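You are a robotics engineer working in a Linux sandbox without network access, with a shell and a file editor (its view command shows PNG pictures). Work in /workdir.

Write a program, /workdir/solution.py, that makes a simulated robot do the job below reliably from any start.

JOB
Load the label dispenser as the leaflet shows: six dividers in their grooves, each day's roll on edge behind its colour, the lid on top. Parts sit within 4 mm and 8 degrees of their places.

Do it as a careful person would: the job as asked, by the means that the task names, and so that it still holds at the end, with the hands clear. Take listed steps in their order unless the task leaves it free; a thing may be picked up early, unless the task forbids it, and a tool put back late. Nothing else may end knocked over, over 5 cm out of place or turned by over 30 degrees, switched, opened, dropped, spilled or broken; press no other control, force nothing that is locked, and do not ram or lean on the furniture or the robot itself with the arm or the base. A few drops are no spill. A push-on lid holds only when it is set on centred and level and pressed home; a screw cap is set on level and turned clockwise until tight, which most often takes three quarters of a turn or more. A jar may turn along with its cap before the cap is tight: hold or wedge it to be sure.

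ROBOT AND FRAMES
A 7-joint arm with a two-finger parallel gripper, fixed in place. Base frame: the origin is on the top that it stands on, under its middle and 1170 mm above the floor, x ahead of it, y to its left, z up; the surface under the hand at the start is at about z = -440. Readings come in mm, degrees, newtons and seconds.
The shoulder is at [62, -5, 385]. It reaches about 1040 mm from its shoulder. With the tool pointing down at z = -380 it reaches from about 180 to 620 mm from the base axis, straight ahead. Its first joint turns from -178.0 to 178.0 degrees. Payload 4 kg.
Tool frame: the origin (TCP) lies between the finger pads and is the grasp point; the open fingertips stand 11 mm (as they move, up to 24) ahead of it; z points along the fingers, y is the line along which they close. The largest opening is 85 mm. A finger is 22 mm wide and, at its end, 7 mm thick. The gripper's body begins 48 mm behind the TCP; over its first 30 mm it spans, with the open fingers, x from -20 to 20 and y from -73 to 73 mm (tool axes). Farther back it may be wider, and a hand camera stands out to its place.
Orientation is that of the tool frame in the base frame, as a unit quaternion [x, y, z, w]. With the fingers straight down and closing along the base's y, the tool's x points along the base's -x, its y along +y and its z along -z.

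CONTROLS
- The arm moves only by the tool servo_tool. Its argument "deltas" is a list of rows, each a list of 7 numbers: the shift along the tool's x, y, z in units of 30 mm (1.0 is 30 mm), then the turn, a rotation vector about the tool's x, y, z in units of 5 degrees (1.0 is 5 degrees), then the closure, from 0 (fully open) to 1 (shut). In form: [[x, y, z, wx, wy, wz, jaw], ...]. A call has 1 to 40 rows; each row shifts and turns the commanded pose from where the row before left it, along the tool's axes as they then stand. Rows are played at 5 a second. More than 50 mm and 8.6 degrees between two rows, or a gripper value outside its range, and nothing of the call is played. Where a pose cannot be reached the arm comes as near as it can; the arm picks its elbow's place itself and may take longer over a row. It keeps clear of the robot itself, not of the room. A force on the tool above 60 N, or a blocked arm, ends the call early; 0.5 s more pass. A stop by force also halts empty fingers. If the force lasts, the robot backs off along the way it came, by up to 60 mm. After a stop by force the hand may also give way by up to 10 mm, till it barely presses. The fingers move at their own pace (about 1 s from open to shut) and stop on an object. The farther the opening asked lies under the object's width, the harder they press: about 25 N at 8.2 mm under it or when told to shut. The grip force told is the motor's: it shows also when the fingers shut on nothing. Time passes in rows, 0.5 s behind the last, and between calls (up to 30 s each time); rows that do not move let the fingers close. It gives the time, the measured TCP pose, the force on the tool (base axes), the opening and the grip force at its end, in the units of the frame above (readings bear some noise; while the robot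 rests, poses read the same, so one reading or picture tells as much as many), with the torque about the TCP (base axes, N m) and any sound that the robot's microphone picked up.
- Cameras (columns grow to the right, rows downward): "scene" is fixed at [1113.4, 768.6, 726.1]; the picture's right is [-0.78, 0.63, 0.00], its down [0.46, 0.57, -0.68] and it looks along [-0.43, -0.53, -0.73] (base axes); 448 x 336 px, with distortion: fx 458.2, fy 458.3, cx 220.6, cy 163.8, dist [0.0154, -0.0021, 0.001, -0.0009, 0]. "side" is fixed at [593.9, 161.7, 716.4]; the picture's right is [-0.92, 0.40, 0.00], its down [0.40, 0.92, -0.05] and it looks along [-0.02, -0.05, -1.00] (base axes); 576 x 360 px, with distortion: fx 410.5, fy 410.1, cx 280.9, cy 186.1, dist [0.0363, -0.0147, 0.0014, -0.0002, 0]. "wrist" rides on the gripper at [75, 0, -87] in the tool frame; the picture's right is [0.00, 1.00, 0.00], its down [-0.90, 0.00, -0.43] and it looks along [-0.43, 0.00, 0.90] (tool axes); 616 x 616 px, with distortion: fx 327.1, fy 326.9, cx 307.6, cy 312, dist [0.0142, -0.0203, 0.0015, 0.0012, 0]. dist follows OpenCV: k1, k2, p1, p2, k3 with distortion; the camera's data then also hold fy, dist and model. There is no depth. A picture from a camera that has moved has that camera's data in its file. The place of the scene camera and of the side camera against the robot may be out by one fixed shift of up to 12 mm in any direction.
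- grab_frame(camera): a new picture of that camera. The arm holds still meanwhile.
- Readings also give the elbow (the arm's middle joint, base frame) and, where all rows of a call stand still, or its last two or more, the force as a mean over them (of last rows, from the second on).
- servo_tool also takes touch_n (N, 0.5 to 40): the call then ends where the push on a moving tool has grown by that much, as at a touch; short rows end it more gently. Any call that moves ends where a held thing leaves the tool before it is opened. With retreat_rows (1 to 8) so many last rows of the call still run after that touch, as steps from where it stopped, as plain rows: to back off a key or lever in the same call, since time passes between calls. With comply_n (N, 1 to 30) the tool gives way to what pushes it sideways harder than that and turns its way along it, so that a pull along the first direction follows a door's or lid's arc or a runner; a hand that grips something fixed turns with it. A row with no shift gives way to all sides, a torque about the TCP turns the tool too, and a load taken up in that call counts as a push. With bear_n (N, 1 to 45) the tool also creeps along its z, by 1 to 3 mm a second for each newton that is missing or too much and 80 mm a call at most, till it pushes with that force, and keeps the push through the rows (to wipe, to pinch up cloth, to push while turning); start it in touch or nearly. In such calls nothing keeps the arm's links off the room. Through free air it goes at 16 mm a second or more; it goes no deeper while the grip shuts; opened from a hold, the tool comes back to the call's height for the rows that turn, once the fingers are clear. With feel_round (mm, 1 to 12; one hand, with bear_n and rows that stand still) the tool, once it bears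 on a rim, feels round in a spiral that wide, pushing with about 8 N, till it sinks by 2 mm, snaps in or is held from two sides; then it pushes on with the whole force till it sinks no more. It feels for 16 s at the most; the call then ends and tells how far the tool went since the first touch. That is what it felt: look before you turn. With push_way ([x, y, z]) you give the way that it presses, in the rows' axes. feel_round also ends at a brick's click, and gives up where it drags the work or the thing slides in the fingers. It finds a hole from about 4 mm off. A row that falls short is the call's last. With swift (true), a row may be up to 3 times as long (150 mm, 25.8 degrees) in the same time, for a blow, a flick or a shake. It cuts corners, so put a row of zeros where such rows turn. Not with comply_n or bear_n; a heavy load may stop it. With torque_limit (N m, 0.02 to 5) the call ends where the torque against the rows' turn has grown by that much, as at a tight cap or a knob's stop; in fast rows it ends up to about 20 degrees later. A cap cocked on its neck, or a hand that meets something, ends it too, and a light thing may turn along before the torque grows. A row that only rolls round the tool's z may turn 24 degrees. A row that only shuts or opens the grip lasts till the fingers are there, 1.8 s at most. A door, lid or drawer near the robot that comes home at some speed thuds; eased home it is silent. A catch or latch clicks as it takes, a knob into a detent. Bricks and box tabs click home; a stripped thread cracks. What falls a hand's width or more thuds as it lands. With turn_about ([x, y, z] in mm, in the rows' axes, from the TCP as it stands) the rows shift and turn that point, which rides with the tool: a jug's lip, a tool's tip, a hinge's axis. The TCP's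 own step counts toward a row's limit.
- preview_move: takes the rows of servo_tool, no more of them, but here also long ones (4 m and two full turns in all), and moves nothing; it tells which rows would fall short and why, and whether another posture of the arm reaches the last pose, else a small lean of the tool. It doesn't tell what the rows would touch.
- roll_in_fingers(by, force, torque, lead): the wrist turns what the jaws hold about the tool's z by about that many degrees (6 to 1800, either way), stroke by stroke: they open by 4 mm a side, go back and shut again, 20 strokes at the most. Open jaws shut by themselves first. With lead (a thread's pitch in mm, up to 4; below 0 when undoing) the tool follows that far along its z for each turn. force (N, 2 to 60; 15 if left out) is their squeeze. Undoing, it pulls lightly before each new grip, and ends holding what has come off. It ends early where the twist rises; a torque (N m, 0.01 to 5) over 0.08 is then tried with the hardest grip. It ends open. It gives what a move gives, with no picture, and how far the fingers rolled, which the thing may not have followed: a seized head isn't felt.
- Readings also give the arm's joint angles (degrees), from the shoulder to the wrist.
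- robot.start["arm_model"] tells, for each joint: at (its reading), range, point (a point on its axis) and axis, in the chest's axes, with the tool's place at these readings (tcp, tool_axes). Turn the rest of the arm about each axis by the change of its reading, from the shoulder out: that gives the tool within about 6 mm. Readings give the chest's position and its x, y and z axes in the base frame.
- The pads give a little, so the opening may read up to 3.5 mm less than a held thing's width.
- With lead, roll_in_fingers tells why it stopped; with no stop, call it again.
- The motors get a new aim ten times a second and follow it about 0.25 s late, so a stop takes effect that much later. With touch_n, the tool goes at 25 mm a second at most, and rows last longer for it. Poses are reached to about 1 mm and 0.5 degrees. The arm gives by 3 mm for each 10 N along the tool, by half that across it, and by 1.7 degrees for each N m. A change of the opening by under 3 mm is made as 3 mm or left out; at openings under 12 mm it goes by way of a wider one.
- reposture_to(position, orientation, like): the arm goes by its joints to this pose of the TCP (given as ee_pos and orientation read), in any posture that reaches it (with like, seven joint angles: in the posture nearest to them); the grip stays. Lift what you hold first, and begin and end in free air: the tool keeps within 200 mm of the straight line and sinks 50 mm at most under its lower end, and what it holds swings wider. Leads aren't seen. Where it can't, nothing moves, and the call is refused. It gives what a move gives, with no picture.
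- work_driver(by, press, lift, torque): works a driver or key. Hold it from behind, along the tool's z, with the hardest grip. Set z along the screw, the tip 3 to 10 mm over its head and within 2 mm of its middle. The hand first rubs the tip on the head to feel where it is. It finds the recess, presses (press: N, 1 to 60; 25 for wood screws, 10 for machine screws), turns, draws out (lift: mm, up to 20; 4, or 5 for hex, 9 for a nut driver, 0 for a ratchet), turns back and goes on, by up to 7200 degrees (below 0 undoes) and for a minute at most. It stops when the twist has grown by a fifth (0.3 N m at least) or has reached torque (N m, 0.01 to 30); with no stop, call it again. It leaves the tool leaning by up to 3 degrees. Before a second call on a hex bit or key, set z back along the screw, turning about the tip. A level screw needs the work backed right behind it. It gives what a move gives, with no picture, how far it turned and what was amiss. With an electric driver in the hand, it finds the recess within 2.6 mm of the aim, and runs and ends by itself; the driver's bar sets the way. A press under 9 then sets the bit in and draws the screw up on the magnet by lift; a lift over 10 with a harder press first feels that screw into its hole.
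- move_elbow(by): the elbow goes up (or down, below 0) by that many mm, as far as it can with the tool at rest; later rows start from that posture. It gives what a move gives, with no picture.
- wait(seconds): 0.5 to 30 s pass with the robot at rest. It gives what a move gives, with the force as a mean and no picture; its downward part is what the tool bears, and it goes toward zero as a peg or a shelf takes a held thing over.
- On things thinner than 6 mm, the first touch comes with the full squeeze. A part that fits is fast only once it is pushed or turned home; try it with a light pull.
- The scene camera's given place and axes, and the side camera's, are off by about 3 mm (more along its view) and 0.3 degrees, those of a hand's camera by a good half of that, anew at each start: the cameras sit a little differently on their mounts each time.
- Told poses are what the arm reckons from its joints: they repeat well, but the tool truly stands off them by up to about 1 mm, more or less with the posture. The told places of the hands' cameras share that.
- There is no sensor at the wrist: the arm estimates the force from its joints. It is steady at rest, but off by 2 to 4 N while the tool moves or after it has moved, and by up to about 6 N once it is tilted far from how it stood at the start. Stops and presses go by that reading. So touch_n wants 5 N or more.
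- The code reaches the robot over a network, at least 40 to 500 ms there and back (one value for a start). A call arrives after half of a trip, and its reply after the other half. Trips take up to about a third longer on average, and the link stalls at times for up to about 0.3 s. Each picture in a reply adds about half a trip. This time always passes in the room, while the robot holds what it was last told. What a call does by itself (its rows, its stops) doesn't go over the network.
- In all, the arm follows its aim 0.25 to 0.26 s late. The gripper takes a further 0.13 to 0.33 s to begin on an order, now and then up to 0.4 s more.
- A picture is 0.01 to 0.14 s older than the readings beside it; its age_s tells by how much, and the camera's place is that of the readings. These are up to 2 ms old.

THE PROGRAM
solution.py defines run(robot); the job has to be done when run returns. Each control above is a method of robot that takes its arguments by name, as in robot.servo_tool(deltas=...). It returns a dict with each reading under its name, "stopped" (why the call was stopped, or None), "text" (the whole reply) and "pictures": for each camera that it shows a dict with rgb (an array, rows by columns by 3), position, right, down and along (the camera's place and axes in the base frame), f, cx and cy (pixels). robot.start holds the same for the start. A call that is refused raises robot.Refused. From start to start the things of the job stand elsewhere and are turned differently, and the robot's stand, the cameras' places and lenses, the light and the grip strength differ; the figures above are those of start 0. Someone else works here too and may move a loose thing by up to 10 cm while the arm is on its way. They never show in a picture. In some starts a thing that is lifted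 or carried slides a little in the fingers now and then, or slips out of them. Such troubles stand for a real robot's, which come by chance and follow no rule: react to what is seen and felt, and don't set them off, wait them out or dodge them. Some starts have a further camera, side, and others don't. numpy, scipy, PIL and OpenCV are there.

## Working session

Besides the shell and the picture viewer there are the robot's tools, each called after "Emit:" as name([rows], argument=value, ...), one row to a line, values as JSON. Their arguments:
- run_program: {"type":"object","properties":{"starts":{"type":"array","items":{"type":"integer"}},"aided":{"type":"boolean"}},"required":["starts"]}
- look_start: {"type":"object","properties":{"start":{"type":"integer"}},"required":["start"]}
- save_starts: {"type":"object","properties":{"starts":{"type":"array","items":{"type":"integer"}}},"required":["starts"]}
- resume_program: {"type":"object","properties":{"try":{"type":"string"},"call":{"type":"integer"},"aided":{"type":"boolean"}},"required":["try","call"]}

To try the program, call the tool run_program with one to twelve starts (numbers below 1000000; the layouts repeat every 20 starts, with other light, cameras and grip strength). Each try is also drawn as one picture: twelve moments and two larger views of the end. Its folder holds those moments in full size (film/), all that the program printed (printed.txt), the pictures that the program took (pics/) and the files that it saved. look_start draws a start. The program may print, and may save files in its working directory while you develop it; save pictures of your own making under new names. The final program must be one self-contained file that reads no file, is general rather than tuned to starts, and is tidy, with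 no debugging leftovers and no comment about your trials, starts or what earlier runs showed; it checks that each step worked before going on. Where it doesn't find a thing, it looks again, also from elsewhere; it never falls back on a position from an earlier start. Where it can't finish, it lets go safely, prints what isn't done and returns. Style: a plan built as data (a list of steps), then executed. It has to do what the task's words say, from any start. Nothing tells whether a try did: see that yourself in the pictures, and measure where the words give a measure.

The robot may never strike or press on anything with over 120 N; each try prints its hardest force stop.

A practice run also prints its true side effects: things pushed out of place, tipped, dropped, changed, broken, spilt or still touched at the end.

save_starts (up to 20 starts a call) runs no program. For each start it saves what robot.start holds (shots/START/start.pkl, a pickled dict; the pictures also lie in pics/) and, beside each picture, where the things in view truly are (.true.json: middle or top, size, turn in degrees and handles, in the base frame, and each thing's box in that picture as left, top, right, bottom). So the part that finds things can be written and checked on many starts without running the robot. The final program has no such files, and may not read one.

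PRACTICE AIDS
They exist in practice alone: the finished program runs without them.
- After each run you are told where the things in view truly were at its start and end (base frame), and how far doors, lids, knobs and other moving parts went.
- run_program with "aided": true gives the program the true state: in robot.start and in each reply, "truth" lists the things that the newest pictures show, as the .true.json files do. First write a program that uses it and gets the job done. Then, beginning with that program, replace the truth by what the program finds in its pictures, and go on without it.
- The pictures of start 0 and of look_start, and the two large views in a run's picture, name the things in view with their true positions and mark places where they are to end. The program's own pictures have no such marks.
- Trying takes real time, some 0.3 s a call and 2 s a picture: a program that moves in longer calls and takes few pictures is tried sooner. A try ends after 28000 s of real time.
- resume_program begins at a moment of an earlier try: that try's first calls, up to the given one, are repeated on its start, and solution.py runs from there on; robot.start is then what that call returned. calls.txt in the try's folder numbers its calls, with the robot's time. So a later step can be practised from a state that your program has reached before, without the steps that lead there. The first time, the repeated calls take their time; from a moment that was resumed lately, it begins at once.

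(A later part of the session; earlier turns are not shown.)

Emit:
run_program(starts=[118,132,140,141,143,144,145,146,147,148,150,151])

```text
start 118: the program ran to its end; ended at 1609 s after 610 calls; force stops 0; side effects: none; picture: runs/035_start118/film.png
truly, at the start (base frame, mm): label dispenser middle [627.0, 69.0, -405.0], turned 83.0 degrees; divider middle [513.0, 240.0, -404.0], turned 107.0 degrees; divider middle [503.0, 272.0, -404.0], turned 107.0 degrees; divider middle [494.0, 303.0, -404.0], turned 107.0 degrees; divider middle [484.0, 335.0, -404.0], turned 107.0 degrees; divider middle [475.0, 367.0, -404.0], turned 107.0 degrees; divider middle [466.0, 398.0, -404.0], turned 107.0 degrees; monday label roll middle [532.0, -99.0, -406.0], turned 0.0 degrees; tuesday label roll middle [533.0, -211.0, -406.0], turned 0.0 degrees; wednesday label roll middle [444.0, -127.0, -406.0], turned 0.0 degrees; thursday label roll middle [621.0, -183.0, -406.0], turned 0.0 degrees; friday label roll middle [532.0, -155.0, -406.0], turned 0.0 degrees; saturday label roll middle [445.0, -183.0, -406.0], turned 0.0 degrees; sunday label roll middle [620.0, -127.0, -406.0], turned 0.0 degrees; dispenser lid middle [471.0, 62.0, -422.0], turned 85.0 degrees
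truly, at the end (base frame, mm): label dispenser middle [634.0, 68.0, -405.0], turned 82.0 degrees; divider middle [623.0, -12.0, -405.0], turned 82.0 degrees; divider middle [628.0, 21.0, -405.0], turned 82.0 degrees; divider middle [632.0, 52.0, -405.0], turned 82.0 degrees; divider middle [634.0, 35.0, -373.0], turned 81.0 degrees; divider middle [475.0, 366.0, -404.0], turned 107.0 degrees; divider middle [466.0, 398.0, -404.0], turned 107.0 degrees; monday label roll middle [532.0, -99.0, -406.0], turned 0.0 degrees; tuesday label roll middle [533.0, -211.0, -406.0], turned 0.0 degrees; wednesday label roll middle [444.0, -127.0, -406.0], turned 0.0 degrees; thursday label roll middle [621.0, -183.0, -406.0], turned 0.0 degrees; friday label roll middle [532.0, -155.0, -406.0], turned 0.0 degrees; saturday label roll middle [445.0, -183.0, -406.0], turned 0.0 degrees; sunday label roll middle [620.0, -127.0, -406.0], turned 0.0 degrees; dispenser lid middle [471.0, 62.0, -422.0], turned 85.0 degrees; roll cradle middle [533.0, -155.0, -435.0], turned 90.0 degrees
Trying to stand divider 4 in its groove: the arm stopped: stopped in row 5: the held thing left the tool; the commanded pose is now the measured one
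Trying to stand divider 4 in its groove: the dispenser had to be looked for
Trying to stand divider 4 in its groove: the dispenser had to be looked for
Trying to stand divider 4 in its groove: the dispenser had to be looked for
Trying to stand divider 4 in its groove: the dispenser had to be looked for
^^^^^^^^^^^^^^^^^^^^^^^^^^^^^^^^^^
  File "solution.py", line 1997, in load
    bench.locate(part, remap)
    ~~~~~~~~~~~~^^^^^^^^^^^^^
  File "solution.py", line 1411, in locate
    views = self.look_round(spot)
  File "solution.py", line 1336, in look_round
    return [self.look_at(patch, eye) for eye in eyes]
            ~~~~~~~~~~~~^^^^^^^^^^^^
  File "solution.py", line 1180, in look_at
    return arm.view()
           ~~~~~~~~^^
  File "solution.py", line 960, in view
    picture = self.robot.grab_frame(camera=camera)["pictures"][camera]
              ~~~~~~~~~~~~~~~~~~~~~^^^^^^^^^^^^^^^
  File "solution.py", line 2197, in call
    raise RuntimeError("call cap")
RuntimeError: call cap

start 132: the program ran to its end; ended at 952 s after 423 calls; force stops 0; side effects: none; picture: runs/035_start132/film.png
truly, at the start (base frame, mm): label dispenser middle [259.0, -193.0, 35.0], turned -89.0 degrees; divider middle [188.0, -388.0, 36.0], turned -90.0 degrees; divider middle [188.0, -421.0, 36.0], turned -90.0 degrees; divider middle [188.0, -454.0, 36.0], turned -90.0 degrees; divider middle [188.0, -487.0, 36.0], turned -90.0 degrees; divider middle [188.0, -520.0, 36.0], turned -90.0 degrees; divider middle [188.0, -553.0, 36.0], turned -90.0 degrees; monday label roll middle [265.0, -7.0, 34.0], turned 178.0 degrees; tuesday label roll middle [269.0, 105.0, 34.0], turned 178.0 degrees; wednesday label roll middle [354.0, 18.0, 34.0], turned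 178.0 degrees; thursday label roll middle [180.0, 80.0, 34.0], turned 178.0 degrees; friday label roll middle [267.0, 49.0, 34.0], turned 178.0 degrees; saturday label roll middle [356.0, 74.0, 34.0], turned 178.0 degrees; sunday label roll middle [178.0, 24.0, 34.0], turned 178.0 degrees; dispenser lid middle [372.0, -270.0, 18.0], turned -90.0 degrees; leaflet middle [557.0, -194.0, 133.0], turned -87.0 degrees
truly, at the end (base frame, mm): label dispenser middle [260.0, -193.0, 35.0], turned -89.0 degrees; divider middle [260.0, -113.0, 35.0], turned -89.0 degrees; divider middle [259.0, -145.0, 35.0], turned -89.0 degrees; divider middle [260.0, -177.0, 35.0], turned -89.0 degrees; divider middle [261.0, -209.0, 35.0], turned -89.0 degrees; divider middle [261.0, -241.0, 35.0], turned -89.0 degrees; divider middle [261.0, -273.0, 35.0], turned -89.0 degrees; monday label roll middle [259.0, -98.0, 33.0], turned -179.0 degrees; tuesday label roll middle [259.0, -129.0, 33.0], turned 0.0 degrees; wednesday label roll middle [260.0, -161.0, 33.0], turned 1.0 degrees; thursday label roll middle [260.0, -193.0, 32.0], turned 1.0 degrees; friday label roll middle [261.0, -225.0, 33.0], turned 1.0 degrees; saturday label roll middle [261.0, -257.0, 33.0], turned 1.0 degrees; sunday label roll middle [262.0, -288.0, 33.0], turned 1.0 degrees; dispenser lid middle [261.0, -194.0, 78.0], turned -89.0 degrees; roll cradle middle [267.0, 49.0, 5.0], turned -92.0 degrees
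The dispenser is loaded and its lid is on.

start 140: the program ran to its end; ended at 846 s after 409 calls; force stops 0; side effects: none; picture: runs/035_start140/film.png
truly, at the start (base frame, mm): label dispenser middle [612.0, 56.0, -405.0], turned 75.0 degrees; divider middle [450.0, 219.0, -404.0], turned 82.0 degrees; divider middle [455.0, 252.0, -404.0], turned 82.0 degrees; divider middle [459.0, 284.0, -404.0], turned 82.0 degrees; divider middle [464.0, 317.0, -404.0], turned 82.0 degrees; divider middle [468.0, 350.0, -404.0], turned 82.0 degrees; divider middle [473.0, 382.0, -404.0], turned 82.0 degrees; monday label roll middle [540.0, -125.0, -406.0], turned 5.0 degrees; tuesday label roll middle [549.0, -237.0, -406.0], turned 5.0 degrees; wednesday label roll middle [455.0, -161.0, -406.0], turned 5.0 degrees; thursday label roll middle [635.0, -202.0, -406.0], turned 5.0 degrees; friday label roll middle [545.0, -181.0, -406.0], turned 5.0 degrees; saturday label roll middle [459.0, -216.0, -406.0], turned 5.0 degrees; sunday label roll middle [630.0, -146.0, -406.0], turned 5.0 degrees; dispenser lid middle [462.0, 58.0, -422.0], turned 89.0 degrees
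truly, at the end (base frame, mm): label dispenser middle [611.0, 57.0, -405.0], turned 75.0 degrees; divider middle [590.0, -20.0, -405.0], turned 75.0 degrees; divider middle [599.0, 11.0, -405.0], turned 75.0 degrees; divider middle [607.0, 41.0, -405.0], turned 75.0 degrees; divider middle [615.0, 72.0, -405.0], turned 75.0 degrees; divider middle [623.0, 103.0, -405.0], turned 75.0 degrees; divider middle [631.0, 135.0, -405.0], turned 75.0 degrees; monday label roll middle [586.0, -35.0, -407.0], turned -15.0 degrees; tuesday label roll middle [594.0, -5.0, -408.0], turned -15.0 degrees; wednesday label roll middle [603.0, 26.0, -407.0], turned -15.0 degrees; thursday label roll middle [611.0, 58.0, -407.0], turned -15.0 degrees; friday label roll middle [619.0, 88.0, -407.0], turned -15.0 degrees; saturday label roll middle [627.0, 117.0, -407.0], turned -15.0 degrees; sunday label roll middle [636.0, 149.0, -407.0], turned 165.0 degrees; dispenser lid middle [612.0, 57.0, -362.0], turned 75.0 degrees; roll cradle middle [545.0, -181.0, -435.0], turned 95.0 degrees
truly, parts that move: syrup pump slides from 0 (shut) to 35 (open) mm: -0 at the start, -0 to -0 on the way, -0 at the end
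The dispenser is loaded and its lid is on.

start 141: the program ran to its end; ended at 870 s after 419 calls; force stops 0; side effects: none; picture: runs/035_start141/film.png
truly, at the start (base frame, mm): label dispenser middle [327.0, -36.0, 35.0], turned -141.0 degrees; divider middle [186.0, -219.0, 36.0], turned -168.0 degrees; divider middle [154.0, -226.0, 36.0], turned -168.0 degrees; divider middle [122.0, -233.0, 36.0], turned -168.0 degrees; divider middle [89.0, -240.0, 36.0], turned -168.0 degrees; divider middle [57.0, -247.0, 36.0], turned -168.0 degrees; divider middle [25.0, -254.0, 36.0], turned -168.0 degrees; monday label roll middle [494.0, 50.0, 34.0], turned 137.0 degrees; tuesday label roll middle [570.0, 132.0, 34.0], turned 137.0 degrees; wednesday label roll middle [578.0, 11.0, 34.0], turned 137.0 degrees; thursday label roll middle [486.0, 171.0, 34.0], turned 137.0 degrees; friday label roll middle [532.0, 91.0, 34.0], turned 137.0 degrees; saturday label roll middle [615.0, 52.0, 34.0], turned 137.0 degrees; sunday label roll middle [448.0, 130.0, 34.0], turned 137.0 degrees; dispenser lid middle [396.0, -144.0, 18.0], turned -135.0 degrees; leaflet middle [543.0, -252.0, 133.0], turned -135.0 degrees
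truly, at the end (base frame, mm): label dispenser middle [328.0, -37.0, 35.0], turned -141.0 degrees; divider middle [390.0, 14.0, 35.0], turned -141.0 degrees; divider middle [365.0, -6.0, 35.0], turned -141.0 degrees; divider middle [340.0, -26.0, 35.0], turned -141.0 degrees; divider middle [315.0, -46.0, 35.0], turned -141.0 degrees; divider middle [291.0, -67.0, 35.0], turned -140.0 degrees; divider middle [266.0, -87.0, 35.0], turned -140.0 degrees; monday label roll middle [402.0, 25.0, 32.0], turned 130.0 degrees; tuesday label roll middle [377.0, 4.0, 33.0], turned 130.0 degrees; wednesday label roll middle [353.0, -16.0, 33.0], turned 130.0 degrees; thursday label roll middle [328.0, -36.0, 32.0], turned 129.0 degrees; friday label roll middle [303.0, -57.0, 33.0], turned 129.0 degrees; saturday label roll middle [279.0, -77.0, 33.0], turned 130.0 degrees; sunday label roll middle [254.0, -97.0, 32.0], turned 129.0 degrees; dispenser lid middle [328.0, -36.0, 78.0], turned -141.0 degrees; roll cradle middle [532.0, 91.0, 5.0], turned -133.0 degrees
The dispenser is loaded and its lid is on.

start 143: the program ran to its end; ended at 731 s after 389 calls; force stops 0; side effects: none; picture: runs/035_start143/film.png
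truly, at the start (base frame, mm): label dispenser middle [599.0, 49.0, -405.0], turned 109.0 degrees; divider middle [533.0, 225.0, -404.0], turned 115.0 degrees; divider middle [518.0, 255.0, -404.0], turned 115.0 degrees; divider middle [504.0, 285.0, -404.0], turned 115.0 degrees; divider middle [490.0, 314.0, -404.0], turned 115.0 degrees; divider middle [476.0, 344.0, -404.0], turned 115.0 degrees; divider middle [462.0, 374.0, -404.0], turned 115.0 degrees; monday label roll middle [559.0, -134.0, -406.0], turned -1.0 degrees; tuesday label roll middle [557.0, -246.0, -406.0], turned -1.0 degrees; wednesday label roll middle [470.0, -161.0, -406.0], turned -1.0 degrees; thursday label roll middle [645.0, -219.0, -406.0], turned -1.0 degrees; friday label roll middle [558.0, -190.0, -406.0], turned -1.0 degrees; saturday label roll middle [469.0, -217.0, -406.0], turned -1.0 degrees; sunday label roll middle [646.0, -163.0, -406.0], turned -1.0 degrees; dispenser lid middle [461.0, 60.0, -422.0], turned 90.0 degrees
truly, at the end (base frame, mm): label dispenser middle [598.0, 49.0, -405.0], turned 110.0 degrees; divider middle [625.0, -26.0, -405.0], turned 110.0 degrees; divider middle [614.0, 4.0, -405.0], turned 110.0 degrees; divider middle [603.0, 34.0, -405.0], turned 110.0 degrees; divider middle [593.0, 64.0, -405.0], turned 110.0 degrees; divider middle [582.0, 94.0, -405.0], turned 110.0 degrees; divider middle [571.0, 124.0, -405.0], turned 110.0 degrees; monday label roll middle [630.0, -43.0, -408.0], turned 20.0 degrees; tuesday label roll middle [619.0, -12.0, -407.0], turned 20.0 degrees; wednesday label roll middle [608.0, 19.0, -407.0], turned 19.0 degrees; thursday label roll middle [597.0, 49.0, -407.0], turned -161.0 degrees; friday label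 roll middle [586.0, 79.0, -408.0], turned 20.0 degrees; saturday label roll middle [576.0, 110.0, -407.0], turned 20.0 degrees; sunday label roll middle [566.0, 137.0, -407.0], turned -160.0 degrees; dispenser lid middle [598.0, 48.0, -362.0], turned 109.0 degrees; roll cradle middle [558.0, -190.0, -435.0], turned 89.0 degrees
The dispenser is loaded and its lid is on.

start 144: the program ran to its end; ended at 911 s after 465 calls; force stops 0; side effects: none; picture: runs/035_start144/film.png
truly, at the start (base frame, mm): label dispenser middle [629.0, 52.0, -405.0], turned 96.0 degrees; divider middle [524.0, 240.0, -404.0], turned 90.0 degrees; divider middle [524.0, 273.0, -404.0], turned 90.0 degrees; divider middle [525.0, 306.0, -404.0], turned 90.0 degrees; divider middle [525.0, 339.0, -404.0], turned 90.0 degrees; divider middle [525.0, 372.0, -404.0], turned 90.0 degrees; divider middle [525.0, 405.0, -404.0], turned 90.0 degrees; monday label roll middle [540.0, -124.0, -406.0], turned -7.0 degrees; tuesday label roll middle [525.0, -235.0, -406.0], turned -7.0 degrees; wednesday label roll middle [449.0, -140.0, -406.0], turned -7.0 degrees; thursday label roll middle [616.0, -218.0, -406.0], turned -7.0 degrees; friday label roll middle [532.0, -179.0, -406.0], turned -7.0 degrees; saturday label roll middle [441.0, -196.0, -406.0], turned -7.0 degrees; sunday label roll middle [623.0, -163.0, -406.0], turned -7.0 degrees; dispenser lid middle [496.0, 90.0, -422.0], turned 90.0 degrees
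truly, at the end (base frame, mm): label dispenser middle [628.0, 53.0, -405.0], turned 96.0 degrees; divider middle [636.0, -26.0, -405.0], turned 96.0 degrees; divider middle [634.0, 6.0, -405.0], turned 96.0 degrees; divider middle [630.0, 38.0, -405.0], turned 96.0 degrees; divider middle [627.0, 70.0, -405.0], turned 96.0 degrees; divider middle [624.0, 101.0, -405.0], turned 96.0 degrees; divider middle [620.0, 133.0, -405.0], turned 96.0 degrees; monday label roll middle [638.0, -42.0, -407.0], turned 6.0 degrees; tuesday label roll middle [635.0, -10.0, -408.0], turned 6.0 degrees; wednesday label roll middle [631.0, 22.0, -408.0], turned 6.0 degrees; thursday label roll middle [628.0, 54.0, -407.0], turned 6.0 degrees; friday label roll middle [625.0, 84.0, -407.0], turned 6.0 degrees; saturday label roll middle [621.0, 117.0, -407.0], turned 6.0 degrees; sunday label roll middle [618.0, 149.0, -407.0], turned 6.0 degrees; dispenser lid middle [629.0, 54.0, -362.0], turned 96.0 degrees; roll cradle middle [533.0, -179.0, -435.0], turned 83.0 degrees
The dispenser is loaded and its lid is on.

start 145: the program ran to its end; ended at 876 s after 393 calls; force stops 0; side effects: none; picture: runs/035_start145/film.png
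truly, at the start (base frame, mm): label dispenser middle [597.0, 56.0, -405.0], turned 94.0 degrees; divider middle [517.0, 240.0, -404.0], turned 74.0 degrees; divider middle [525.0, 271.0, -404.0], turned 74.0 degrees; divider middle [534.0, 303.0, -404.0], turned 74.0 degrees; divider middle [543.0, 335.0, -404.0], turned 74.0 degrees; divider middle [552.0, 367.0, -404.0], turned 74.0 degrees; divider middle [561.0, 399.0, -404.0], turned 74.0 degrees; monday label roll middle [547.0, -125.0, -406.0], turned -3.0 degrees; tuesday label roll middle [541.0, -236.0, -406.0], turned -3.0 degrees; wednesday label roll middle [458.0, -148.0, -406.0], turned -3.0 degrees; thursday label roll middle [631.0, -213.0, -406.0], turned -3.0 degrees; friday label roll middle [544.0, -180.0, -406.0], turned -3.0 degrees; saturday label roll middle [455.0, -204.0, -406.0], turned -3.0 degrees; sunday label roll middle [634.0, -157.0, -406.0], turned -3.0 degrees; dispenser lid middle [477.0, 52.0, -422.0], turned 91.0 degrees
truly, at the end (base frame, mm): label dispenser middle [597.0, 55.0, -405.0], turned 94.0 degrees; divider middle [603.0, -25.0, -405.0], turned 94.0 degrees; divider middle [600.0, 7.0, -405.0], turned 94.0 degrees; divider middle [598.0, 39.0, -405.0], turned 94.0 degrees; divider middle [595.0, 71.0, -405.0], turned 94.0 degrees; divider middle [593.0, 103.0, -405.0], turned 94.0 degrees; divider middle [591.0, 135.0, -405.0], turned 94.0 degrees; monday label roll middle [603.0, -40.0, -407.0], turned 4.0 degrees; tuesday label roll middle [601.0, -9.0, -408.0], turned 4.0 degrees; wednesday label roll middle [599.0, 23.0, -407.0], turned 4.0 degrees; thursday label roll middle [597.0, 54.0, -407.0], turned -176.0 degrees; friday label roll middle [594.0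, 87.0, -407.0], turned 4.0 degrees; saturday label roll middle [592.0, 119.0, -407.0], turned 4.0 degrees; sunday label roll middle [590.0, 150.0, -407.0], turned 4.0 degrees; dispenser lid middle [597.0, 55.0, -362.0], turned 94.0 degrees; roll cradle middle [544.0, -180.0, -435.0], turned 87.0 degrees
The dispenser is loaded and its lid is on.

start 146: the program ran to its end; ended at 866 s after 393 calls; force stops 0; side effects: none; picture: runs/035_start146/film.png
truly, at the start (base frame, mm): label dispenser middle [609.0, 65.0, -405.0], turned 92.0 degrees; divider middle [499.0, 262.0, -404.0], turned 75.0 degrees; divider middle [508.0, 294.0, -404.0], turned 75.0 degrees; divider middle [516.0, 326.0, -404.0], turned 75.0 degrees; divider middle [525.0, 357.0, -404.0], turned 75.0 degrees; divider middle [534.0, 389.0, -404.0], turned 75.0 degrees; divider middle [543.0, 421.0, -404.0], turned 75.0 degrees; monday label roll middle [560.0, -104.0, -406.0], turned 2.0 degrees; tuesday label roll middle [565.0, -216.0, -406.0], turned 2.0 degrees; wednesday label roll middle [474.0, -135.0, -406.0], turned 2.0 degrees; thursday label roll middle [652.0, -184.0, -406.0], turned 2.0 degrees; friday label roll middle [563.0, -160.0, -406.0], turned 2.0 degrees; saturday label roll middle [476.0, -191.0, -406.0], turned 2.0 degrees; sunday label roll middle [649.0, -128.0, -406.0], turned 2.0 degrees; dispenser lid middle [468.0, 84.0, -422.0], turned 91.0 degrees; syrup pump middle [5.0, 410.0, 15.0], slid to -0.0 (shut 0.0, open 35.0)
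truly, at the end (base frame, mm): label dispenser middle [608.0, 66.0, -405.0], turned 92.0 degrees; divider middle [612.0, -14.0, -405.0], turned 92.0 degrees; divider middle [610.0, 18.0, -405.0], turned 92.0 degrees; divider middle [609.0, 50.0, -405.0], turned 92.0 degrees; divider middle [608.0, 82.0, -405.0], turned 92.0 degrees; divider middle [607.0, 114.0, -405.0], turned 92.0 degrees; divider middle [605.0, 146.0, -405.0], turned 92.0 degrees; monday label roll middle [612.0, -30.0, -407.0], turned 2.0 degrees; tuesday label roll middle [611.0, 3.0, -407.0], turned 2.0 degrees; wednesday label roll middle [609.0, 34.0, -407.0], turned 2.0 degrees; thursday label roll middle [608.0, 67.0, -408.0], turned -178.0 degrees; friday label roll middle [607.0, 97.0, -407.0], turned 2.0 degrees; saturday label roll middle [605.0, 129.0, -407.0], turned 2.0 degrees; sunday label roll middle [604.0, 161.0, -407.0], turned -178.0 degrees; dispenser lid middle [608.0, 66.0, -362.0], turned 92.0 degrees; roll cradle middle [563.0, -160.0, -435.0], turned 92.0 degrees
truly, parts that move: syrup pump slides from 0 (shut) to 35 (open) mm: -0 at the start, -0 to -0 on the way, -0 at the end
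The dispenser is loaded and its lid is on.

start 147: the program ran to its end; ended at 874 s after 442 calls; force stops 0; side effects: none; picture: runs/035_start147/film.png
truly, at the start (base frame, mm): label dispenser middle [260.0, -195.0, 35.0], turned -87.0 degrees; divider middle [252.0, -393.0, 36.0], turned -107.0 degrees; divider middle [242.0, -424.0, 36.0], turned -107.0 degrees; divider middle [232.0, -456.0, 36.0], turned -107.0 degrees; divider middle [223.0, -487.0, 36.0], turned -107.0 degrees; divider middle [213.0, -519.0, 36.0], turned -107.0 degrees; divider middle [203.0, -551.0, 36.0], turned -107.0 degrees; monday label roll middle [298.0, -9.0, 34.0], turned 177.0 degrees; tuesday label roll middle [303.0, 103.0, 34.0], turned 177.0 degrees; wednesday label roll middle [387.0, 15.0, 34.0], turned 177.0 degrees; thursday label roll middle [214.0, 79.0, 34.0], turned 177.0 degrees; friday label roll middle [300.0, 47.0, 34.0], turned 177.0 degrees; saturday label roll middle [390.0, 71.0, 34.0], turned 177.0 degrees; sunday label roll middle [211.0, 23.0, 34.0], turned 177.0 degrees; dispenser lid middle [389.0, -210.0, 18.0], turned -90.0 degrees; leaflet middle [562.0, -225.0, 133.0], turned -92.0 degrees
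truly, at the end (base frame, mm): label dispenser middle [262.0, -194.0, 35.0], turned -86.0 degrees; divider middle [257.0, -114.0, 35.0], turned -86.0 degrees; divider middle [259.0, -146.0, 35.0], turned -86.0 degrees; divider middle [260.0, -178.0, 35.0], turned -86.0 degrees; divider middle [263.0, -210.0, 35.0], turned -86.0 degrees; divider middle [265.0, -242.0, 35.0], turned -86.0 degrees; divider middle [268.0, -274.0, 35.0], turned -86.0 degrees; monday label roll middle [256.0, -100.0, 32.0], turned -176.0 degrees; tuesday label roll middle [258.0, -130.0, 33.0], turned -176.0 degrees; wednesday label roll middle [260.0, -161.0, 33.0], turned -176.0 degrees; thursday label roll middle [262.0, -194.0, 33.0], turned 4.0 degrees; friday label roll middle [264.0, -227.0, 33.0], turned -176.0 degrees; saturday label roll middle [266.0, -258.0, 33.0], turned -176.0 degrees; sunday label roll middle [268.0, -291.0, 32.0], turned 4.0 degrees; dispenser lid middle [261.0, -195.0, 78.0], turned -86.0 degrees; roll cradle middle [300.0, 47.0, 5.0], turned -93.0 degrees
Trying to stand the Monday roll in its bay: the Monday roll does not sit in its place
The dispenser is loaded and its lid is on.

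start 148: the program ran to its end; ended at 911 s after 401 calls; force stops 0; side effects: none; picture: runs/035_start148/film.png
truly, at the start (base frame, mm): label dispenser middle [625.0, 67.0, -405.0], turned 100.0 degrees; divider middle [533.0, 243.0, -404.0], turned 81.0 degrees; divider middle [539.0, 275.0, -404.0], turned 81.0 degrees; divider middle [544.0, 308.0, -404.0], turned 81.0 degrees; divider middle [549.0, 341.0, -404.0], turned 81.0 degrees; divider middle [555.0, 373.0, -404.0], turned 81.0 degrees; divider middle [560.0, 406.0, -404.0], turned 81.0 degrees; monday label roll middle [555.0, -126.0, -406.0], turned 9.0 degrees; tuesday label roll middle [572.0, -237.0, -406.0], turned 9.0 degrees; wednesday label roll middle [472.0, -167.0, -406.0], turned 9.0 degrees; thursday label roll middle [654.0, -196.0, -406.0], turned 9.0 degrees; friday label roll middle [563.0, -182.0, -406.0], turned 9.0 degrees; saturday label roll middle [480.0, -222.0, -406.0], turned 9.0 degrees; sunday label roll middle [646.0, -141.0, -406.0], turned 9.0 degrees; dispenser lid middle [474.0, 67.0, -422.0], turned 85.0 degrees
truly, at the end (base frame, mm): label dispenser middle [624.0, 67.0, -405.0], turned 101.0 degrees; divider middle [639.0, -11.0, -405.0], turned 101.0 degrees; divider middle [632.0, 20.0, -405.0], turned 101.0 degrees; divider middle [627.0, 51.0, -405.0], turned 101.0 degrees; divider middle [621.0, 83.0, -405.0], turned 101.0 degrees; divider middle [614.0, 115.0, -405.0], turned 101.0 degrees; divider middle [609.0, 146.0, -405.0], turned 101.0 degrees; monday label roll middle [641.0, -27.0, -407.0], turned 11.0 degrees; tuesday label roll middle [635.0, 4.0, -407.0], turned 11.0 degrees; wednesday label roll middle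 [629.0, 37.0, -408.0], turned 11.0 degrees; thursday label roll middle [624.0, 67.0, -407.0], turned -169.0 degrees; friday label roll middle [618.0, 98.0, -407.0], turned 10.0 degrees; saturday label roll middle [612.0, 130.0, -407.0], turned 11.0 degrees; sunday label roll middle [606.0, 161.0, -407.0], turned 10.0 degrees; dispenser lid middle [624.0, 67.0, -362.0], turned 101.0 degrees; roll cradle middle [563.0, -181.0, -435.0], turned 99.0 degrees
The dispenser is loaded and its lid is on.

start 150: the program ran to its end; ended at 826 s after 402 calls; force stops 0; side effects: none; picture: runs/035_start150/film.png
truly, at the start (base frame, mm): label dispenser middle [227.0, -226.0, 35.0], turned -87.0 degrees; divider middle [168.0, -399.0, 36.0], turned -76.0 degrees; divider middle [175.0, -431.0, 36.0], turned -76.0 degrees; divider middle [183.0, -463.0, 36.0], turned -76.0 degrees; divider middle [191.0, -495.0, 36.0], turned -76.0 degrees; divider middle [199.0, -527.0, 36.0], turned -76.0 degrees; divider middle [207.0, -559.0, 36.0], turned -76.0 degrees; monday label roll middle [320.0, -54.0, 34.0], turned 180.0 degrees; tuesday label roll middle [320.0, 58.0, 34.0], turned 180.0 degrees; wednesday label roll middle [408.0, -26.0, 34.0], turned 180.0 degrees; thursday label roll middle [232.0, 30.0, 34.0], turned 180.0 degrees; friday label roll middle [320.0, 2.0, 34.0], turned 180.0 degrees; saturday label roll middle [408.0, 30.0, 34.0], turned 180.0 degrees; sunday label roll middle [232.0, -26.0, 34.0], turned 180.0 degrees; dispenser lid middle [357.0, -314.0, 18.0], turned -81.0 degrees; leaflet middle [559.0, -239.0, 133.0], turned -92.0 degrees
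truly, at the end (base frame, mm): label dispenser middle [230.0, -226.0, 35.0], turned -87.0 degrees; divider middle [226.0, -145.0, 35.0], turned -87.0 degrees; divider middle [228.0, -178.0, 35.0], turned -87.0 degrees; divider middle [229.0, -209.0, 35.0], turned -87.0 degrees; divider middle [231.0, -242.0, 35.0], turned -86.0 degrees; divider middle [232.0, -274.0, 35.0], turned -86.0 degrees; divider middle [234.0, -306.0, 35.0], turned -87.0 degrees; monday label roll middle [224.0, -131.0, 33.0], turned -177.0 degrees; tuesday label roll middle [226.0, -162.0, 33.0], turned -177.0 degrees; wednesday label roll middle [228.0, -193.0, 32.0], turned -177.0 degrees; thursday label roll middle [230.0, -225.0, 33.0], turned 3.0 degrees; friday label roll middle [232.0, -258.0, 32.0], turned -177.0 degrees; saturday label roll middle [234.0, -290.0, 32.0], turned -177.0 degrees; sunday label roll middle [236.0, -322.0, 33.0], turned -177.0 degrees; dispenser lid middle [230.0, -226.0, 78.0], turned -86.0 degrees; roll cradle middle [319.0, 2.0, 5.0], turned -90.0 degrees
The dispenser is loaded and its lid is on.

start 151: the program ran to its end; ended at 970 s after 407 calls; force stops 0; side effects: none; picture: runs/035_start151/film.png
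truly, at the start (base frame, mm): label dispenser middle [253.0, -215.0, 35.0], turned -96.0 degrees; divider middle [154.0, -363.0, 36.0], turned -87.0 degrees; divider middle [156.0, -396.0, 36.0], turned -87.0 degrees; divider middle [158.0, -429.0, 36.0], turned -87.0 degrees; divider middle [159.0, -462.0, 36.0], turned -87.0 degrees; divider middle [161.0, -495.0, 36.0], turned -87.0 degrees; divider middle [163.0, -528.0, 36.0], turned -87.0 degrees; monday label roll middle [307.0, -29.0, 34.0], turned 179.0 degrees; tuesday label roll middle [309.0, 83.0, 34.0], turned 179.0 degrees; wednesday label roll middle [396.0, -2.0, 34.0], turned 179.0 degrees; thursday label roll middle [221.0, 56.0, 34.0], turned 179.0 degrees; friday label roll middle [308.0, 27.0, 34.0], turned 179.0 degrees; saturday label roll middle [397.0, 54.0, 34.0], turned 179.0 degrees; sunday label roll middle [220.0, 0.0, 34.0], turned 179.0 degrees; dispenser lid middle [395.0, -289.0, 18.0], turned -88.0 degrees; divider holder middle [159.0, -446.0, 9.0], turned -87.0 degrees
truly, at the end (base frame, mm): label dispenser middle [255.0, -215.0, 35.0], turned -95.0 degrees; divider middle [262.0, -135.0, 35.0], turned -95.0 degrees; divider middle [260.0, -167.0, 35.0], turned -95.0 degrees; divider middle [257.0, -199.0, 35.0], turned -96.0 degrees; divider middle [253.0, -231.0, 35.0], turned -96.0 degrees; divider middle [251.0, -263.0, 35.0], turned -95.0 degrees; divider middle [247.0, -295.0, 35.0], turned -95.0 degrees; monday label roll middle [264.0, -121.0, 33.0], turned -6.0 degrees; tuesday label roll middle [261.0, -152.0, 33.0], turned -5.0 degrees; wednesday label roll middle [258.0, -184.0, 33.0], turned -5.0 degrees; thursday label roll middle [255.0, -215.0, 32.0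], turned -5.0 degrees; friday label roll middle [252.0, -247.0, 33.0], turned -5.0 degrees; saturday label roll middle [249.0, -279.0, 33.0], turned -5.0 degrees; sunday label roll middle [246.0, -311.0, 33.0], turned 175.0 degrees; dispenser lid middle [256.0, -215.0, 78.0], turned -96.0 degrees; roll cradle middle [308.0, 27.0, 5.0], turned -91.0 degrees
The dispenser is loaded and its lid is on.
```

```bash
cd /workdir; python lg.py 035/118 100 620 step,TROUBLE,transfer,located,held,seat,track,refine,find,guess,gripped,"set down" | cut -c1-200 | head -130
```

```text
102 held divider [0.0, 0.0, 0.0, 0.0, 0.0, 0.0] [626.4, 52.4, -369.0, 0.0, -0.2, 82.5] [0.0, 1.1, -0.0, 0.2, 0.0, -0.0]
102 track dispenser <0.67 n814 [627.1, 68.4, -441.9, 82.7]> <0.66 n814 [627.1, 68.4, -442.0, 82.7]>
102 refine <0.64 n555 [627.2, 68.4, -441.9, 82.8]>
104 seat divider [0 0] 0.94 [-2.00 0.40 5.30]
108 track dispenser <0.60 n1082 [627.4, 68.3, -441.4, 82.7]> <0.59 n1082 [627.5, 68.3, -441.2, 82.7]>
108 refine <0.62 n606 [627.5, 68.5, -441.5, 82.7]>
110 track dispenser <0.62 n1121 [627.6, 68.4, -442.0, 82.8]> <0.58 n1140 [630.7, 68.1, -442.4, 82.7]>
110 refine <0.66 n692 [627.5, 68.4, -442.1, 82.9]>
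110 step stand divider 4 in its groove
114 track rack <0.56 n787 [489.3, 319.0, -442.2, 106.6]> <0.56 n787 [489.3, 319.0, -442.5, 106.6]>
116 track rack <0.63 n741 [489.3, 319.0, -441.9, 106.5]> <0.63 n741 [489.3, 318.9, -441.8, 106.5]>
119 gripped 2.70
122 >> stopped in row 5: the held thing left the tool; the commanded pose is now the measured one []
122 TROUBLE the arm stopped: stopped in row 5: the held thing left the tool; the commanded pose is now the measured one
122 step stand divider 4 in its groove
140 track dispenser <0.52 n4172 [629.6, 66.2, -443.0, 81.8]> <0.52 n4173 [629.6, 66.2, -443.1, 81.8]>
140 refine <0.59 n2449 [630.6, 66.8, -444.0, 82.6]>
140 track rack <0.60 n2336 [489.8, 318.3, -443.3, 106.7]> <0.60 n2336 [489.7, 318.4, -443.5, 106.7]>
140 track tray <0.75 n5277 [533.7, -156.3, -441.6, 90.1]> <0.75 n5274 [533.6, -156.3, -441.8, 90.2]>
154 track dispenser <0.61 n2900 [627.6, 68.3, -440.6, 82.9]> <0.61 n2900 [627.6, 68.4, -440.3, 82.9]>
154 refine <0.72 n1704 [627.8, 69.2, -441.6, 82.9]>
154 track rack <0.52 n2237 [489.7, 318.6, -443.4, 106.8]> <0.52 n2236 [489.8, 318.6, -443.1, 106.8]>
154 track tray <0.79 n2010 [533.3, -155.8, -440.7, 90.0]> <0.17 n2351 [629.8, -64.6, -442.1, 91.5]>
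166 track dispenser <0.54 n3805 [627.7, 68.5, -441.9, 82.8]> <0.39 n3870 [627.1, 35.8, -441.2, 82.8]>
166 refine <0.62 n2203 [627.7, 68.6, -442.1, 82.8]>
166 track rack <0.60 n891 [489.6, 318.7, -443.3, 106.6]> <0.61 n887 [490.0, 318.2, -442.6, 106.6]>
166 track tray <0.79 n4405 [533.4, -155.9, -440.6, 90.1]> <0.79 n4404 [533.4, -155.9, -440.6, 90.1]>
182 track dispenser <0.53 n2501 [627.7, 68.3, -442.3, 83.0]> <0.18 n3680 [474.0, -98.2, -442.5, -2.8]>
182 refine <0.57 n1265 [627.6, 68.3, -442.4, 82.9]>
182 track rack <0.67 n1200 [490.3, 317.9, -443.6, 106.4]> <0.12 n1499 [473.5, 91.3, -442.1, 85.4]>
182 track tray <0.69 n5023 [533.4, -156.4, -441.1, 90.2]> <0.69 n5021 [533.4, -156.4, -441.3, 90.2]>
198 track dispenser <0.49 n3989 [629.6, 67.9, -441.8, 81.7]> <0.49 n3988 [629.6, 67.8, -441.7, 81.7]>
198 refine <0.55 n2326 [629.9, 68.1, -442.3, 81.7]>
198 track rack <0.57 n1243 [489.3, 318.7, -443.5, 106.7]> <0.57 n1240 [489.8, 318.3, -442.8, 106.7]>
198 track tray <0.79 n3307 [533.6, -156.1, -440.9, 90.1]> <0.79 n3310 [533.6, -156.1, -441.0, 90.1]>
198 located divider [610.7, -44.0, -401.8, -3.0, 1.4, 82.9] [[dispenser [629.9, 68.1, -442.3, 0.0, 0.0, 81.8]] [tray [533.6, -156.1, -440.9, 0.0, 0.0, 90.1]] [Thursday roll [621.7, -183.9, -407.4, 0.0
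201 gripped 4.40
204 held divider [0.0, -0.6, -3.0, -0.2, 0.0, 0.0] [632.5, 83.0, -318.3, -0.2, -0.1, 81.8] [0.0, -0.6, -3.0, -0.2, 0.0, 0.0]
204 track dispenser <0.15 n1061 [626.3, 71.0, -442.2, 80.2]> <0.28 n716 [663.7, 254.7, -442.5, 80.0]>
207 set down [0.7, -0.8, -0.8, 1.7, -0.4, 0.4]
213 guess dispenser <0.51 n1133 [632.6, 67.7, -442.1, 82.9]>
217 find dispenser <0.54 n1109 [630.6, 68.1, -441.5, 81.8]>
217 TROUBLE the dispenser had to be looked for
217 step stand divider 4 in its groove
233 track dispenser <0.50 n4165 [631.1, 66.3, -442.7, 81.8]> <0.50 n4168 [631.2, 66.2, -442.7, 81.8]>
233 refine <0.58 n2439 [632.1, 67.2, -443.9, 82.7]>
233 track rack <0.57 n2306 [489.6, 318.4, -444.2, 106.7]> <0.56 n2305 [490.0, 318.1, -443.3, 106.8]>
233 track tray <0.75 n5291 [533.6, -156.4, -441.7, 90.1]> <0.75 n5295 [533.6, -156.4, -441.8, 90.1]>
247 track dispenser <0.51 n3621 [629.4, 68.7, -442.2, 83.0]> <0.54 n3614 [629.4, 68.5, -441.7, 83.0]>
247 refine <0.56 n2131 [629.4, 68.9, -442.3, 83.0]>
247 track rack <0.55 n752 [489.7, 319.1, -444.0, 106.7]> <0.54 n746 [490.7, 317.9, -442.1, 106.7]>
247 track tray <0.76 n4789 [533.5, -156.0, -440.9, 90.1]> <0.76 n4794 [533.5, -156.0, -440.9, 90.1]>
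261 track dispenser <0.61 n2943 [628.9, 68.5, -440.4, 83.0]> <0.61 n2945 [628.9, 68.5, -440.2, 83.0]>
261 refine <0.69 n1677 [629.1, 69.5, -441.5, 83.0]>
261 track rack <0.50 n2190 [489.6, 318.6, -443.6, 106.7]> <0.50 n2189 [489.7, 318.5, -442.9, 106.7]>
261 track tray <0.79 n2059 [533.3, -155.8, -440.5, 90.0]> <0.17 n2298 [622.2, -62.3, -441.1, 88.5]>
275 track dispenser <0.48 n3995 [631.1, 68.2, -441.5, 81.8]> <0.48 n3998 [631.1, 68.2, -441.6, 81.8]>
275 refine <0.58 n2371 [632.6, 68.3, -442.2, 82.9]>
275 track rack <0.56 n1279 [489.1, 318.7, -443.6, 106.7]> <0.56 n1278 [489.8, 318.0, -442.5, 106.7]>
275 track tray <0.79 n3291 [533.5, -155.9, -440.8, 90.1]> <0.47 n3822 [533.4, -100.0, -440.9, 90.2]>
287 track dispenser <0.47 n3976 [631.1, 68.3, -442.0, 81.9]> <0.49 n3981 [632.6, 68.2, -441.8, 82.8]>
287 refine <0.58 n2256 [632.6, 68.4, -442.3, 82.9]>
287 track rack <0.58 n952 [489.2, 318.8, -443.6, 106.5]> <0.58 n948 [490.0, 318.1, -442.4, 106.6]>
287 track tray <0.77 n3780 [533.4, -156.0, -440.8, 90.1]> <0.77 n3783 [533.4, -156.0, -440.8, 90.1]>
287 located divider [611.5, -43.0, -402.4, -1.2, 1.1, 82.4] [[dispenser [632.6, 68.4, -442.3, 0.0, 0.0, 82.9]] [tray [533.4, -156.0, -440.8, 0.0, 0.0, 90.1]] [Thursday roll [621.4, -183.8, -407.3, 0.0
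290 gripped 4.00
293 held divider [0.0, 0.2, -7.3, 0.8, 0.0, -0.0] [633.9, 83.8, -322.7, 0.4, 0.4, 82.7] [0.0, 0.2, -7.3, 0.8, 0.0, -0.0]
293 track dispenser <0.14 n1042 [632.9, 73.4, -442.3, 83.2]> <0.27 n833 [655.7, 227.4, -441.4, 78.7]>
296 set down [0.7, 0.6, -0.2, 1.3, -0.1, 0.0]
302 guess dispenser <0.49 n1145 [634.4, 65.7, -441.6, 82.4]>
306 find dispenser <0.50 n1135 [632.4, 66.7, -441.4, 81.1]>
306 TROUBLE the dispenser had to be looked for
306 step stand divider 4 in its groove
322 track dispenser <0.48 n4185 [632.8, 64.5, -442.7, 81.2]> <0.48 n4187 [632.8, 64.6, -442.8, 81.2]>
322 refine <0.55 n2434 [633.9, 65.7, -443.9, 82.1]>
322 track rack <0.55 n2276 [489.6, 318.4, -444.2, 106.7]> <0.55 n2273 [490.0, 318.1, -443.2, 106.7]>
322 track tray <0.73 n5258 [533.6, -156.3, -441.7, 90.1]> <0.73 n5260 [533.5, -156.3, -441.8, 90.1]>
336 track dispenser <0.49 n3635 [630.9, 67.2, -442.4, 82.3]> <0.51 n3633 [630.9, 67.0, -441.8, 82.3]>
336 refine <0.54 n2139 [630.9, 67.4, -442.5, 82.3]>
336 track rack <0.54 n761 [489.5, 319.3, -443.9, 106.6]> <0.54 n752 [490.5, 318.0, -442.0, 106.6]>
336 track tray <0.75 n4840 [533.2, -156.1, -441.0, 90.1]> <0.75 n4841 [533.3, -156.1, -441.0, 90.1]>
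350 track dispenser <0.54 n2427 [630.7, 67.1, -442.1, 82.5]> <0.19 n3854 [436.0, -104.4, -441.3, 2.9]>
350 refine <0.57 n1220 [630.6, 67.1, -442.0, 82.4]>
350 track rack <0.71 n1203 [490.3, 318.3, -444.1, 106.4]> <0.12 n1526 [474.5, 90.5, -441.3, 85.8]>
350 track tray <0.69 n5006 [533.3, -156.2, -440.8, 90.1]> <0.69 n5007 [533.3, -156.2, -440.8, 90.1]>
364 track dispenser <0.50 n3937 [634.5, 66.4, -441.8, 82.3]> <0.49 n3966 [634.6, 66.4, -441.7, 82.3]>
364 refine <0.58 n2199 [634.3, 66.7, -442.4, 82.3]>
364 track rack <0.58 n895 [489.2, 319.0, -443.8, 106.5]> <0.60 n892 [490.2, 317.9, -442.2, 106.6]>
364 track tray <0.76 n4010 [533.6, -155.9, -440.6, 90.1]> <0.76 n4015 [533.6, -155.9, -440.6, 90.1]>
378 track dispenser <0.64 n2930 [630.6, 67.3, -440.3, 82.4]> <0.66 n2931 [630.6, 67.3, -440.1, 82.4]>
378 refine <0.71 n1668 [630.8, 68.1, -441.2, 82.4]>
378 track rack <0.53 n2200 [489.7, 318.6, -443.5, 106.8]> <0.52 n2199 [489.7, 318.6, -442.8, 106.8]>
378 track tray <0.81 n1931 [533.4, -155.1, -440.0, 90.0]> <0.19 n2179 [624.7, -64.2, -441.2, 86.1]>
378 located divider [611.9, -44.4, -402.4, -0.8, 1.5, 82.0] [[dispenser [630.8, 68.1, -441.2, 0.0, 0.0, 82.4]] [tray [533.4, -155.1, -440.0, 0.0, 0.0, 90.0]] [Thursday roll [621.4, -183.1, -406.5, 0.0
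383 gripped 4.00
386 held divider [0.0, 0.8, -8.3, 1.0, -0.0, 0.0] [633.4, 83.1, -324.4, 0.8, 0.7, 82.3] [0.0, 0.8, -8.3, 1.0, -0.0, 0.0]
386 track dispenser <0.14 n1034 [630.6, 73.2, -441.3, 79.9]> <0.30 n1035 [648.4, 168.3, -441.7, 80.7]>
389 set down [0.3, -0.0, 0.2, 1.2, 0.0, 0.1]
395 guess dispenser <0.49 n1152 [636.4, 65.7, -441.6, 82.2]>
399 find dispenser <0.58 n1134 [634.0, 66.6, -441.2, 81.3]>
399 TROUBLE the dispenser had to be looked for
399 step stand divider 4 in its groove
416 track dispenser <0.49 n4178 [634.7, 64.4, -442.4, 81.1]> <0.50 n4174 [634.7, 64.4, -442.5, 81.1]>
416 refine <0.57 n2440 [635.8, 65.3, -443.6, 82.1]>
416 track rack <0.58 n2279 [489.5, 318.5, -444.1, 106.7]> <0.58 n2274 [489.9, 318.2, -443.1, 106.7]>
416 track tray <0.75 n5294 [533.6, -156.2, -441.4, 90.1]> <0.75 n5299 [533.5, -156.3, -441.7, 90.1]>
430 track dispenser <0.44 n3642 [633.0, 66.2, -443.7, 82.3]> <0.38 n3774 [632.2, 34.1, -441.7, 82.3]>
430 track rack <0.56 n763 [489.4, 319.1, -444.1, 106.7]> <0.54 n757 [491.0, 316.4, -441.4, 106.6]>
430 track tray <0.76 n4857 [533.3, -156.2, -440.9, 90.2]> <0.76 n4856 [533.3, -156.2, -440.9, 90.2]>
444 track dispenser <0.58 n2933 [632.6, 66.4, -440.7, 82.4]> <0.57 n2935 [632.6, 66.6, -440.3, 82.4]>
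444 refine <0.68 n1665 [632.9, 67.4, -441.7, 82.4]>
444 track rack <0.49 n2200 [489.7, 318.6, -443.9, 106.7]> <0.50 n2198 [489.8, 318.6, -443.0, 106.8]>
444 track tray <0.76 n2255 [533.3, -155.6, -440.5, 90.0]> <0.22 n3187 [585.0, -100.3, -441.5, 173.5]>
444 located divider [614.0, -43.3, -402.3, 0.0, -1.4, 82.5] [[dispenser [632.9, 67.4, -441.7, 0.0, 0.0, 82.4]] [tray [533.3, -155.6, -440.5, 0.0, 0.0, 90.0]] [Thursday roll [621.3, -183.6, -407.0, 0.0
449 gripped 4.00
452 held divider [0.0, -0.6, -7.0, -0.5, 0.0, 0.0] [635.9, 83.7, -321.0, -0.3, -0.5, 82.2] [0.0, -0.6, -7.0, -0.5, 0.0, 0.0]
452 track dispenser <0.14 n1044 [632.9, 71.1, -441.9, 82.8]> <0.27 n678 [666.8, 256.7, -441.2, 82.1]>
455 set down [1.2, -1.1, -0.8, 0.3, -0.1, 0.0]
461 guess dispenser <0.46 n1130 [638.5, 64.2, -441.4, 82.6]>
465 find dispenser <0.53 n1117 [636.0, 66.5, -441.2, 81.1]>
465 TROUBLE the dispenser had to be looked for
465 step stand divider 4 in its groove
481 track dispenser <0.49 n4191 [636.1, 64.5, -442.5, 81.1]> <0.49 n4192 [636.2, 64.5, -442.6, 81.1]>
481 refine <0.58 n2447 [637.3, 64.9, -443.6, 82.0]>
481 track rack <0.57 n1821 [489.3, 318.5, -444.3, 106.8]> <0.55 n1821 [489.8, 318.2, -442.9, 106.9]>
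481 track tray <0.74 n4717 [533.5, -156.3, -441.6, 90.2]> <0.74 n4720 [533.5, -156.3, -441.8, 90.2]>
495 track dispenser <0.47 n3665 [634.6, 66.8, -443.2, 82.2]> <0.51 n3652 [634.6, 66.8, -442.1, 82.2]>
495 refine <0.53 n2146 [634.6, 67.0, -442.7, 82.3]>
495 track rack <0.58 n791 [489.6, 319.2, -444.1, 106.6]> <0.58 n786 [490.8, 317.4, -441.8, 106.5]>
495 track tray <0.77 n4927 [533.3, -156.1, -440.9, 90.2]> <0.77 n4925 [533.3, -156.1, -440.9, 90.2]>
```

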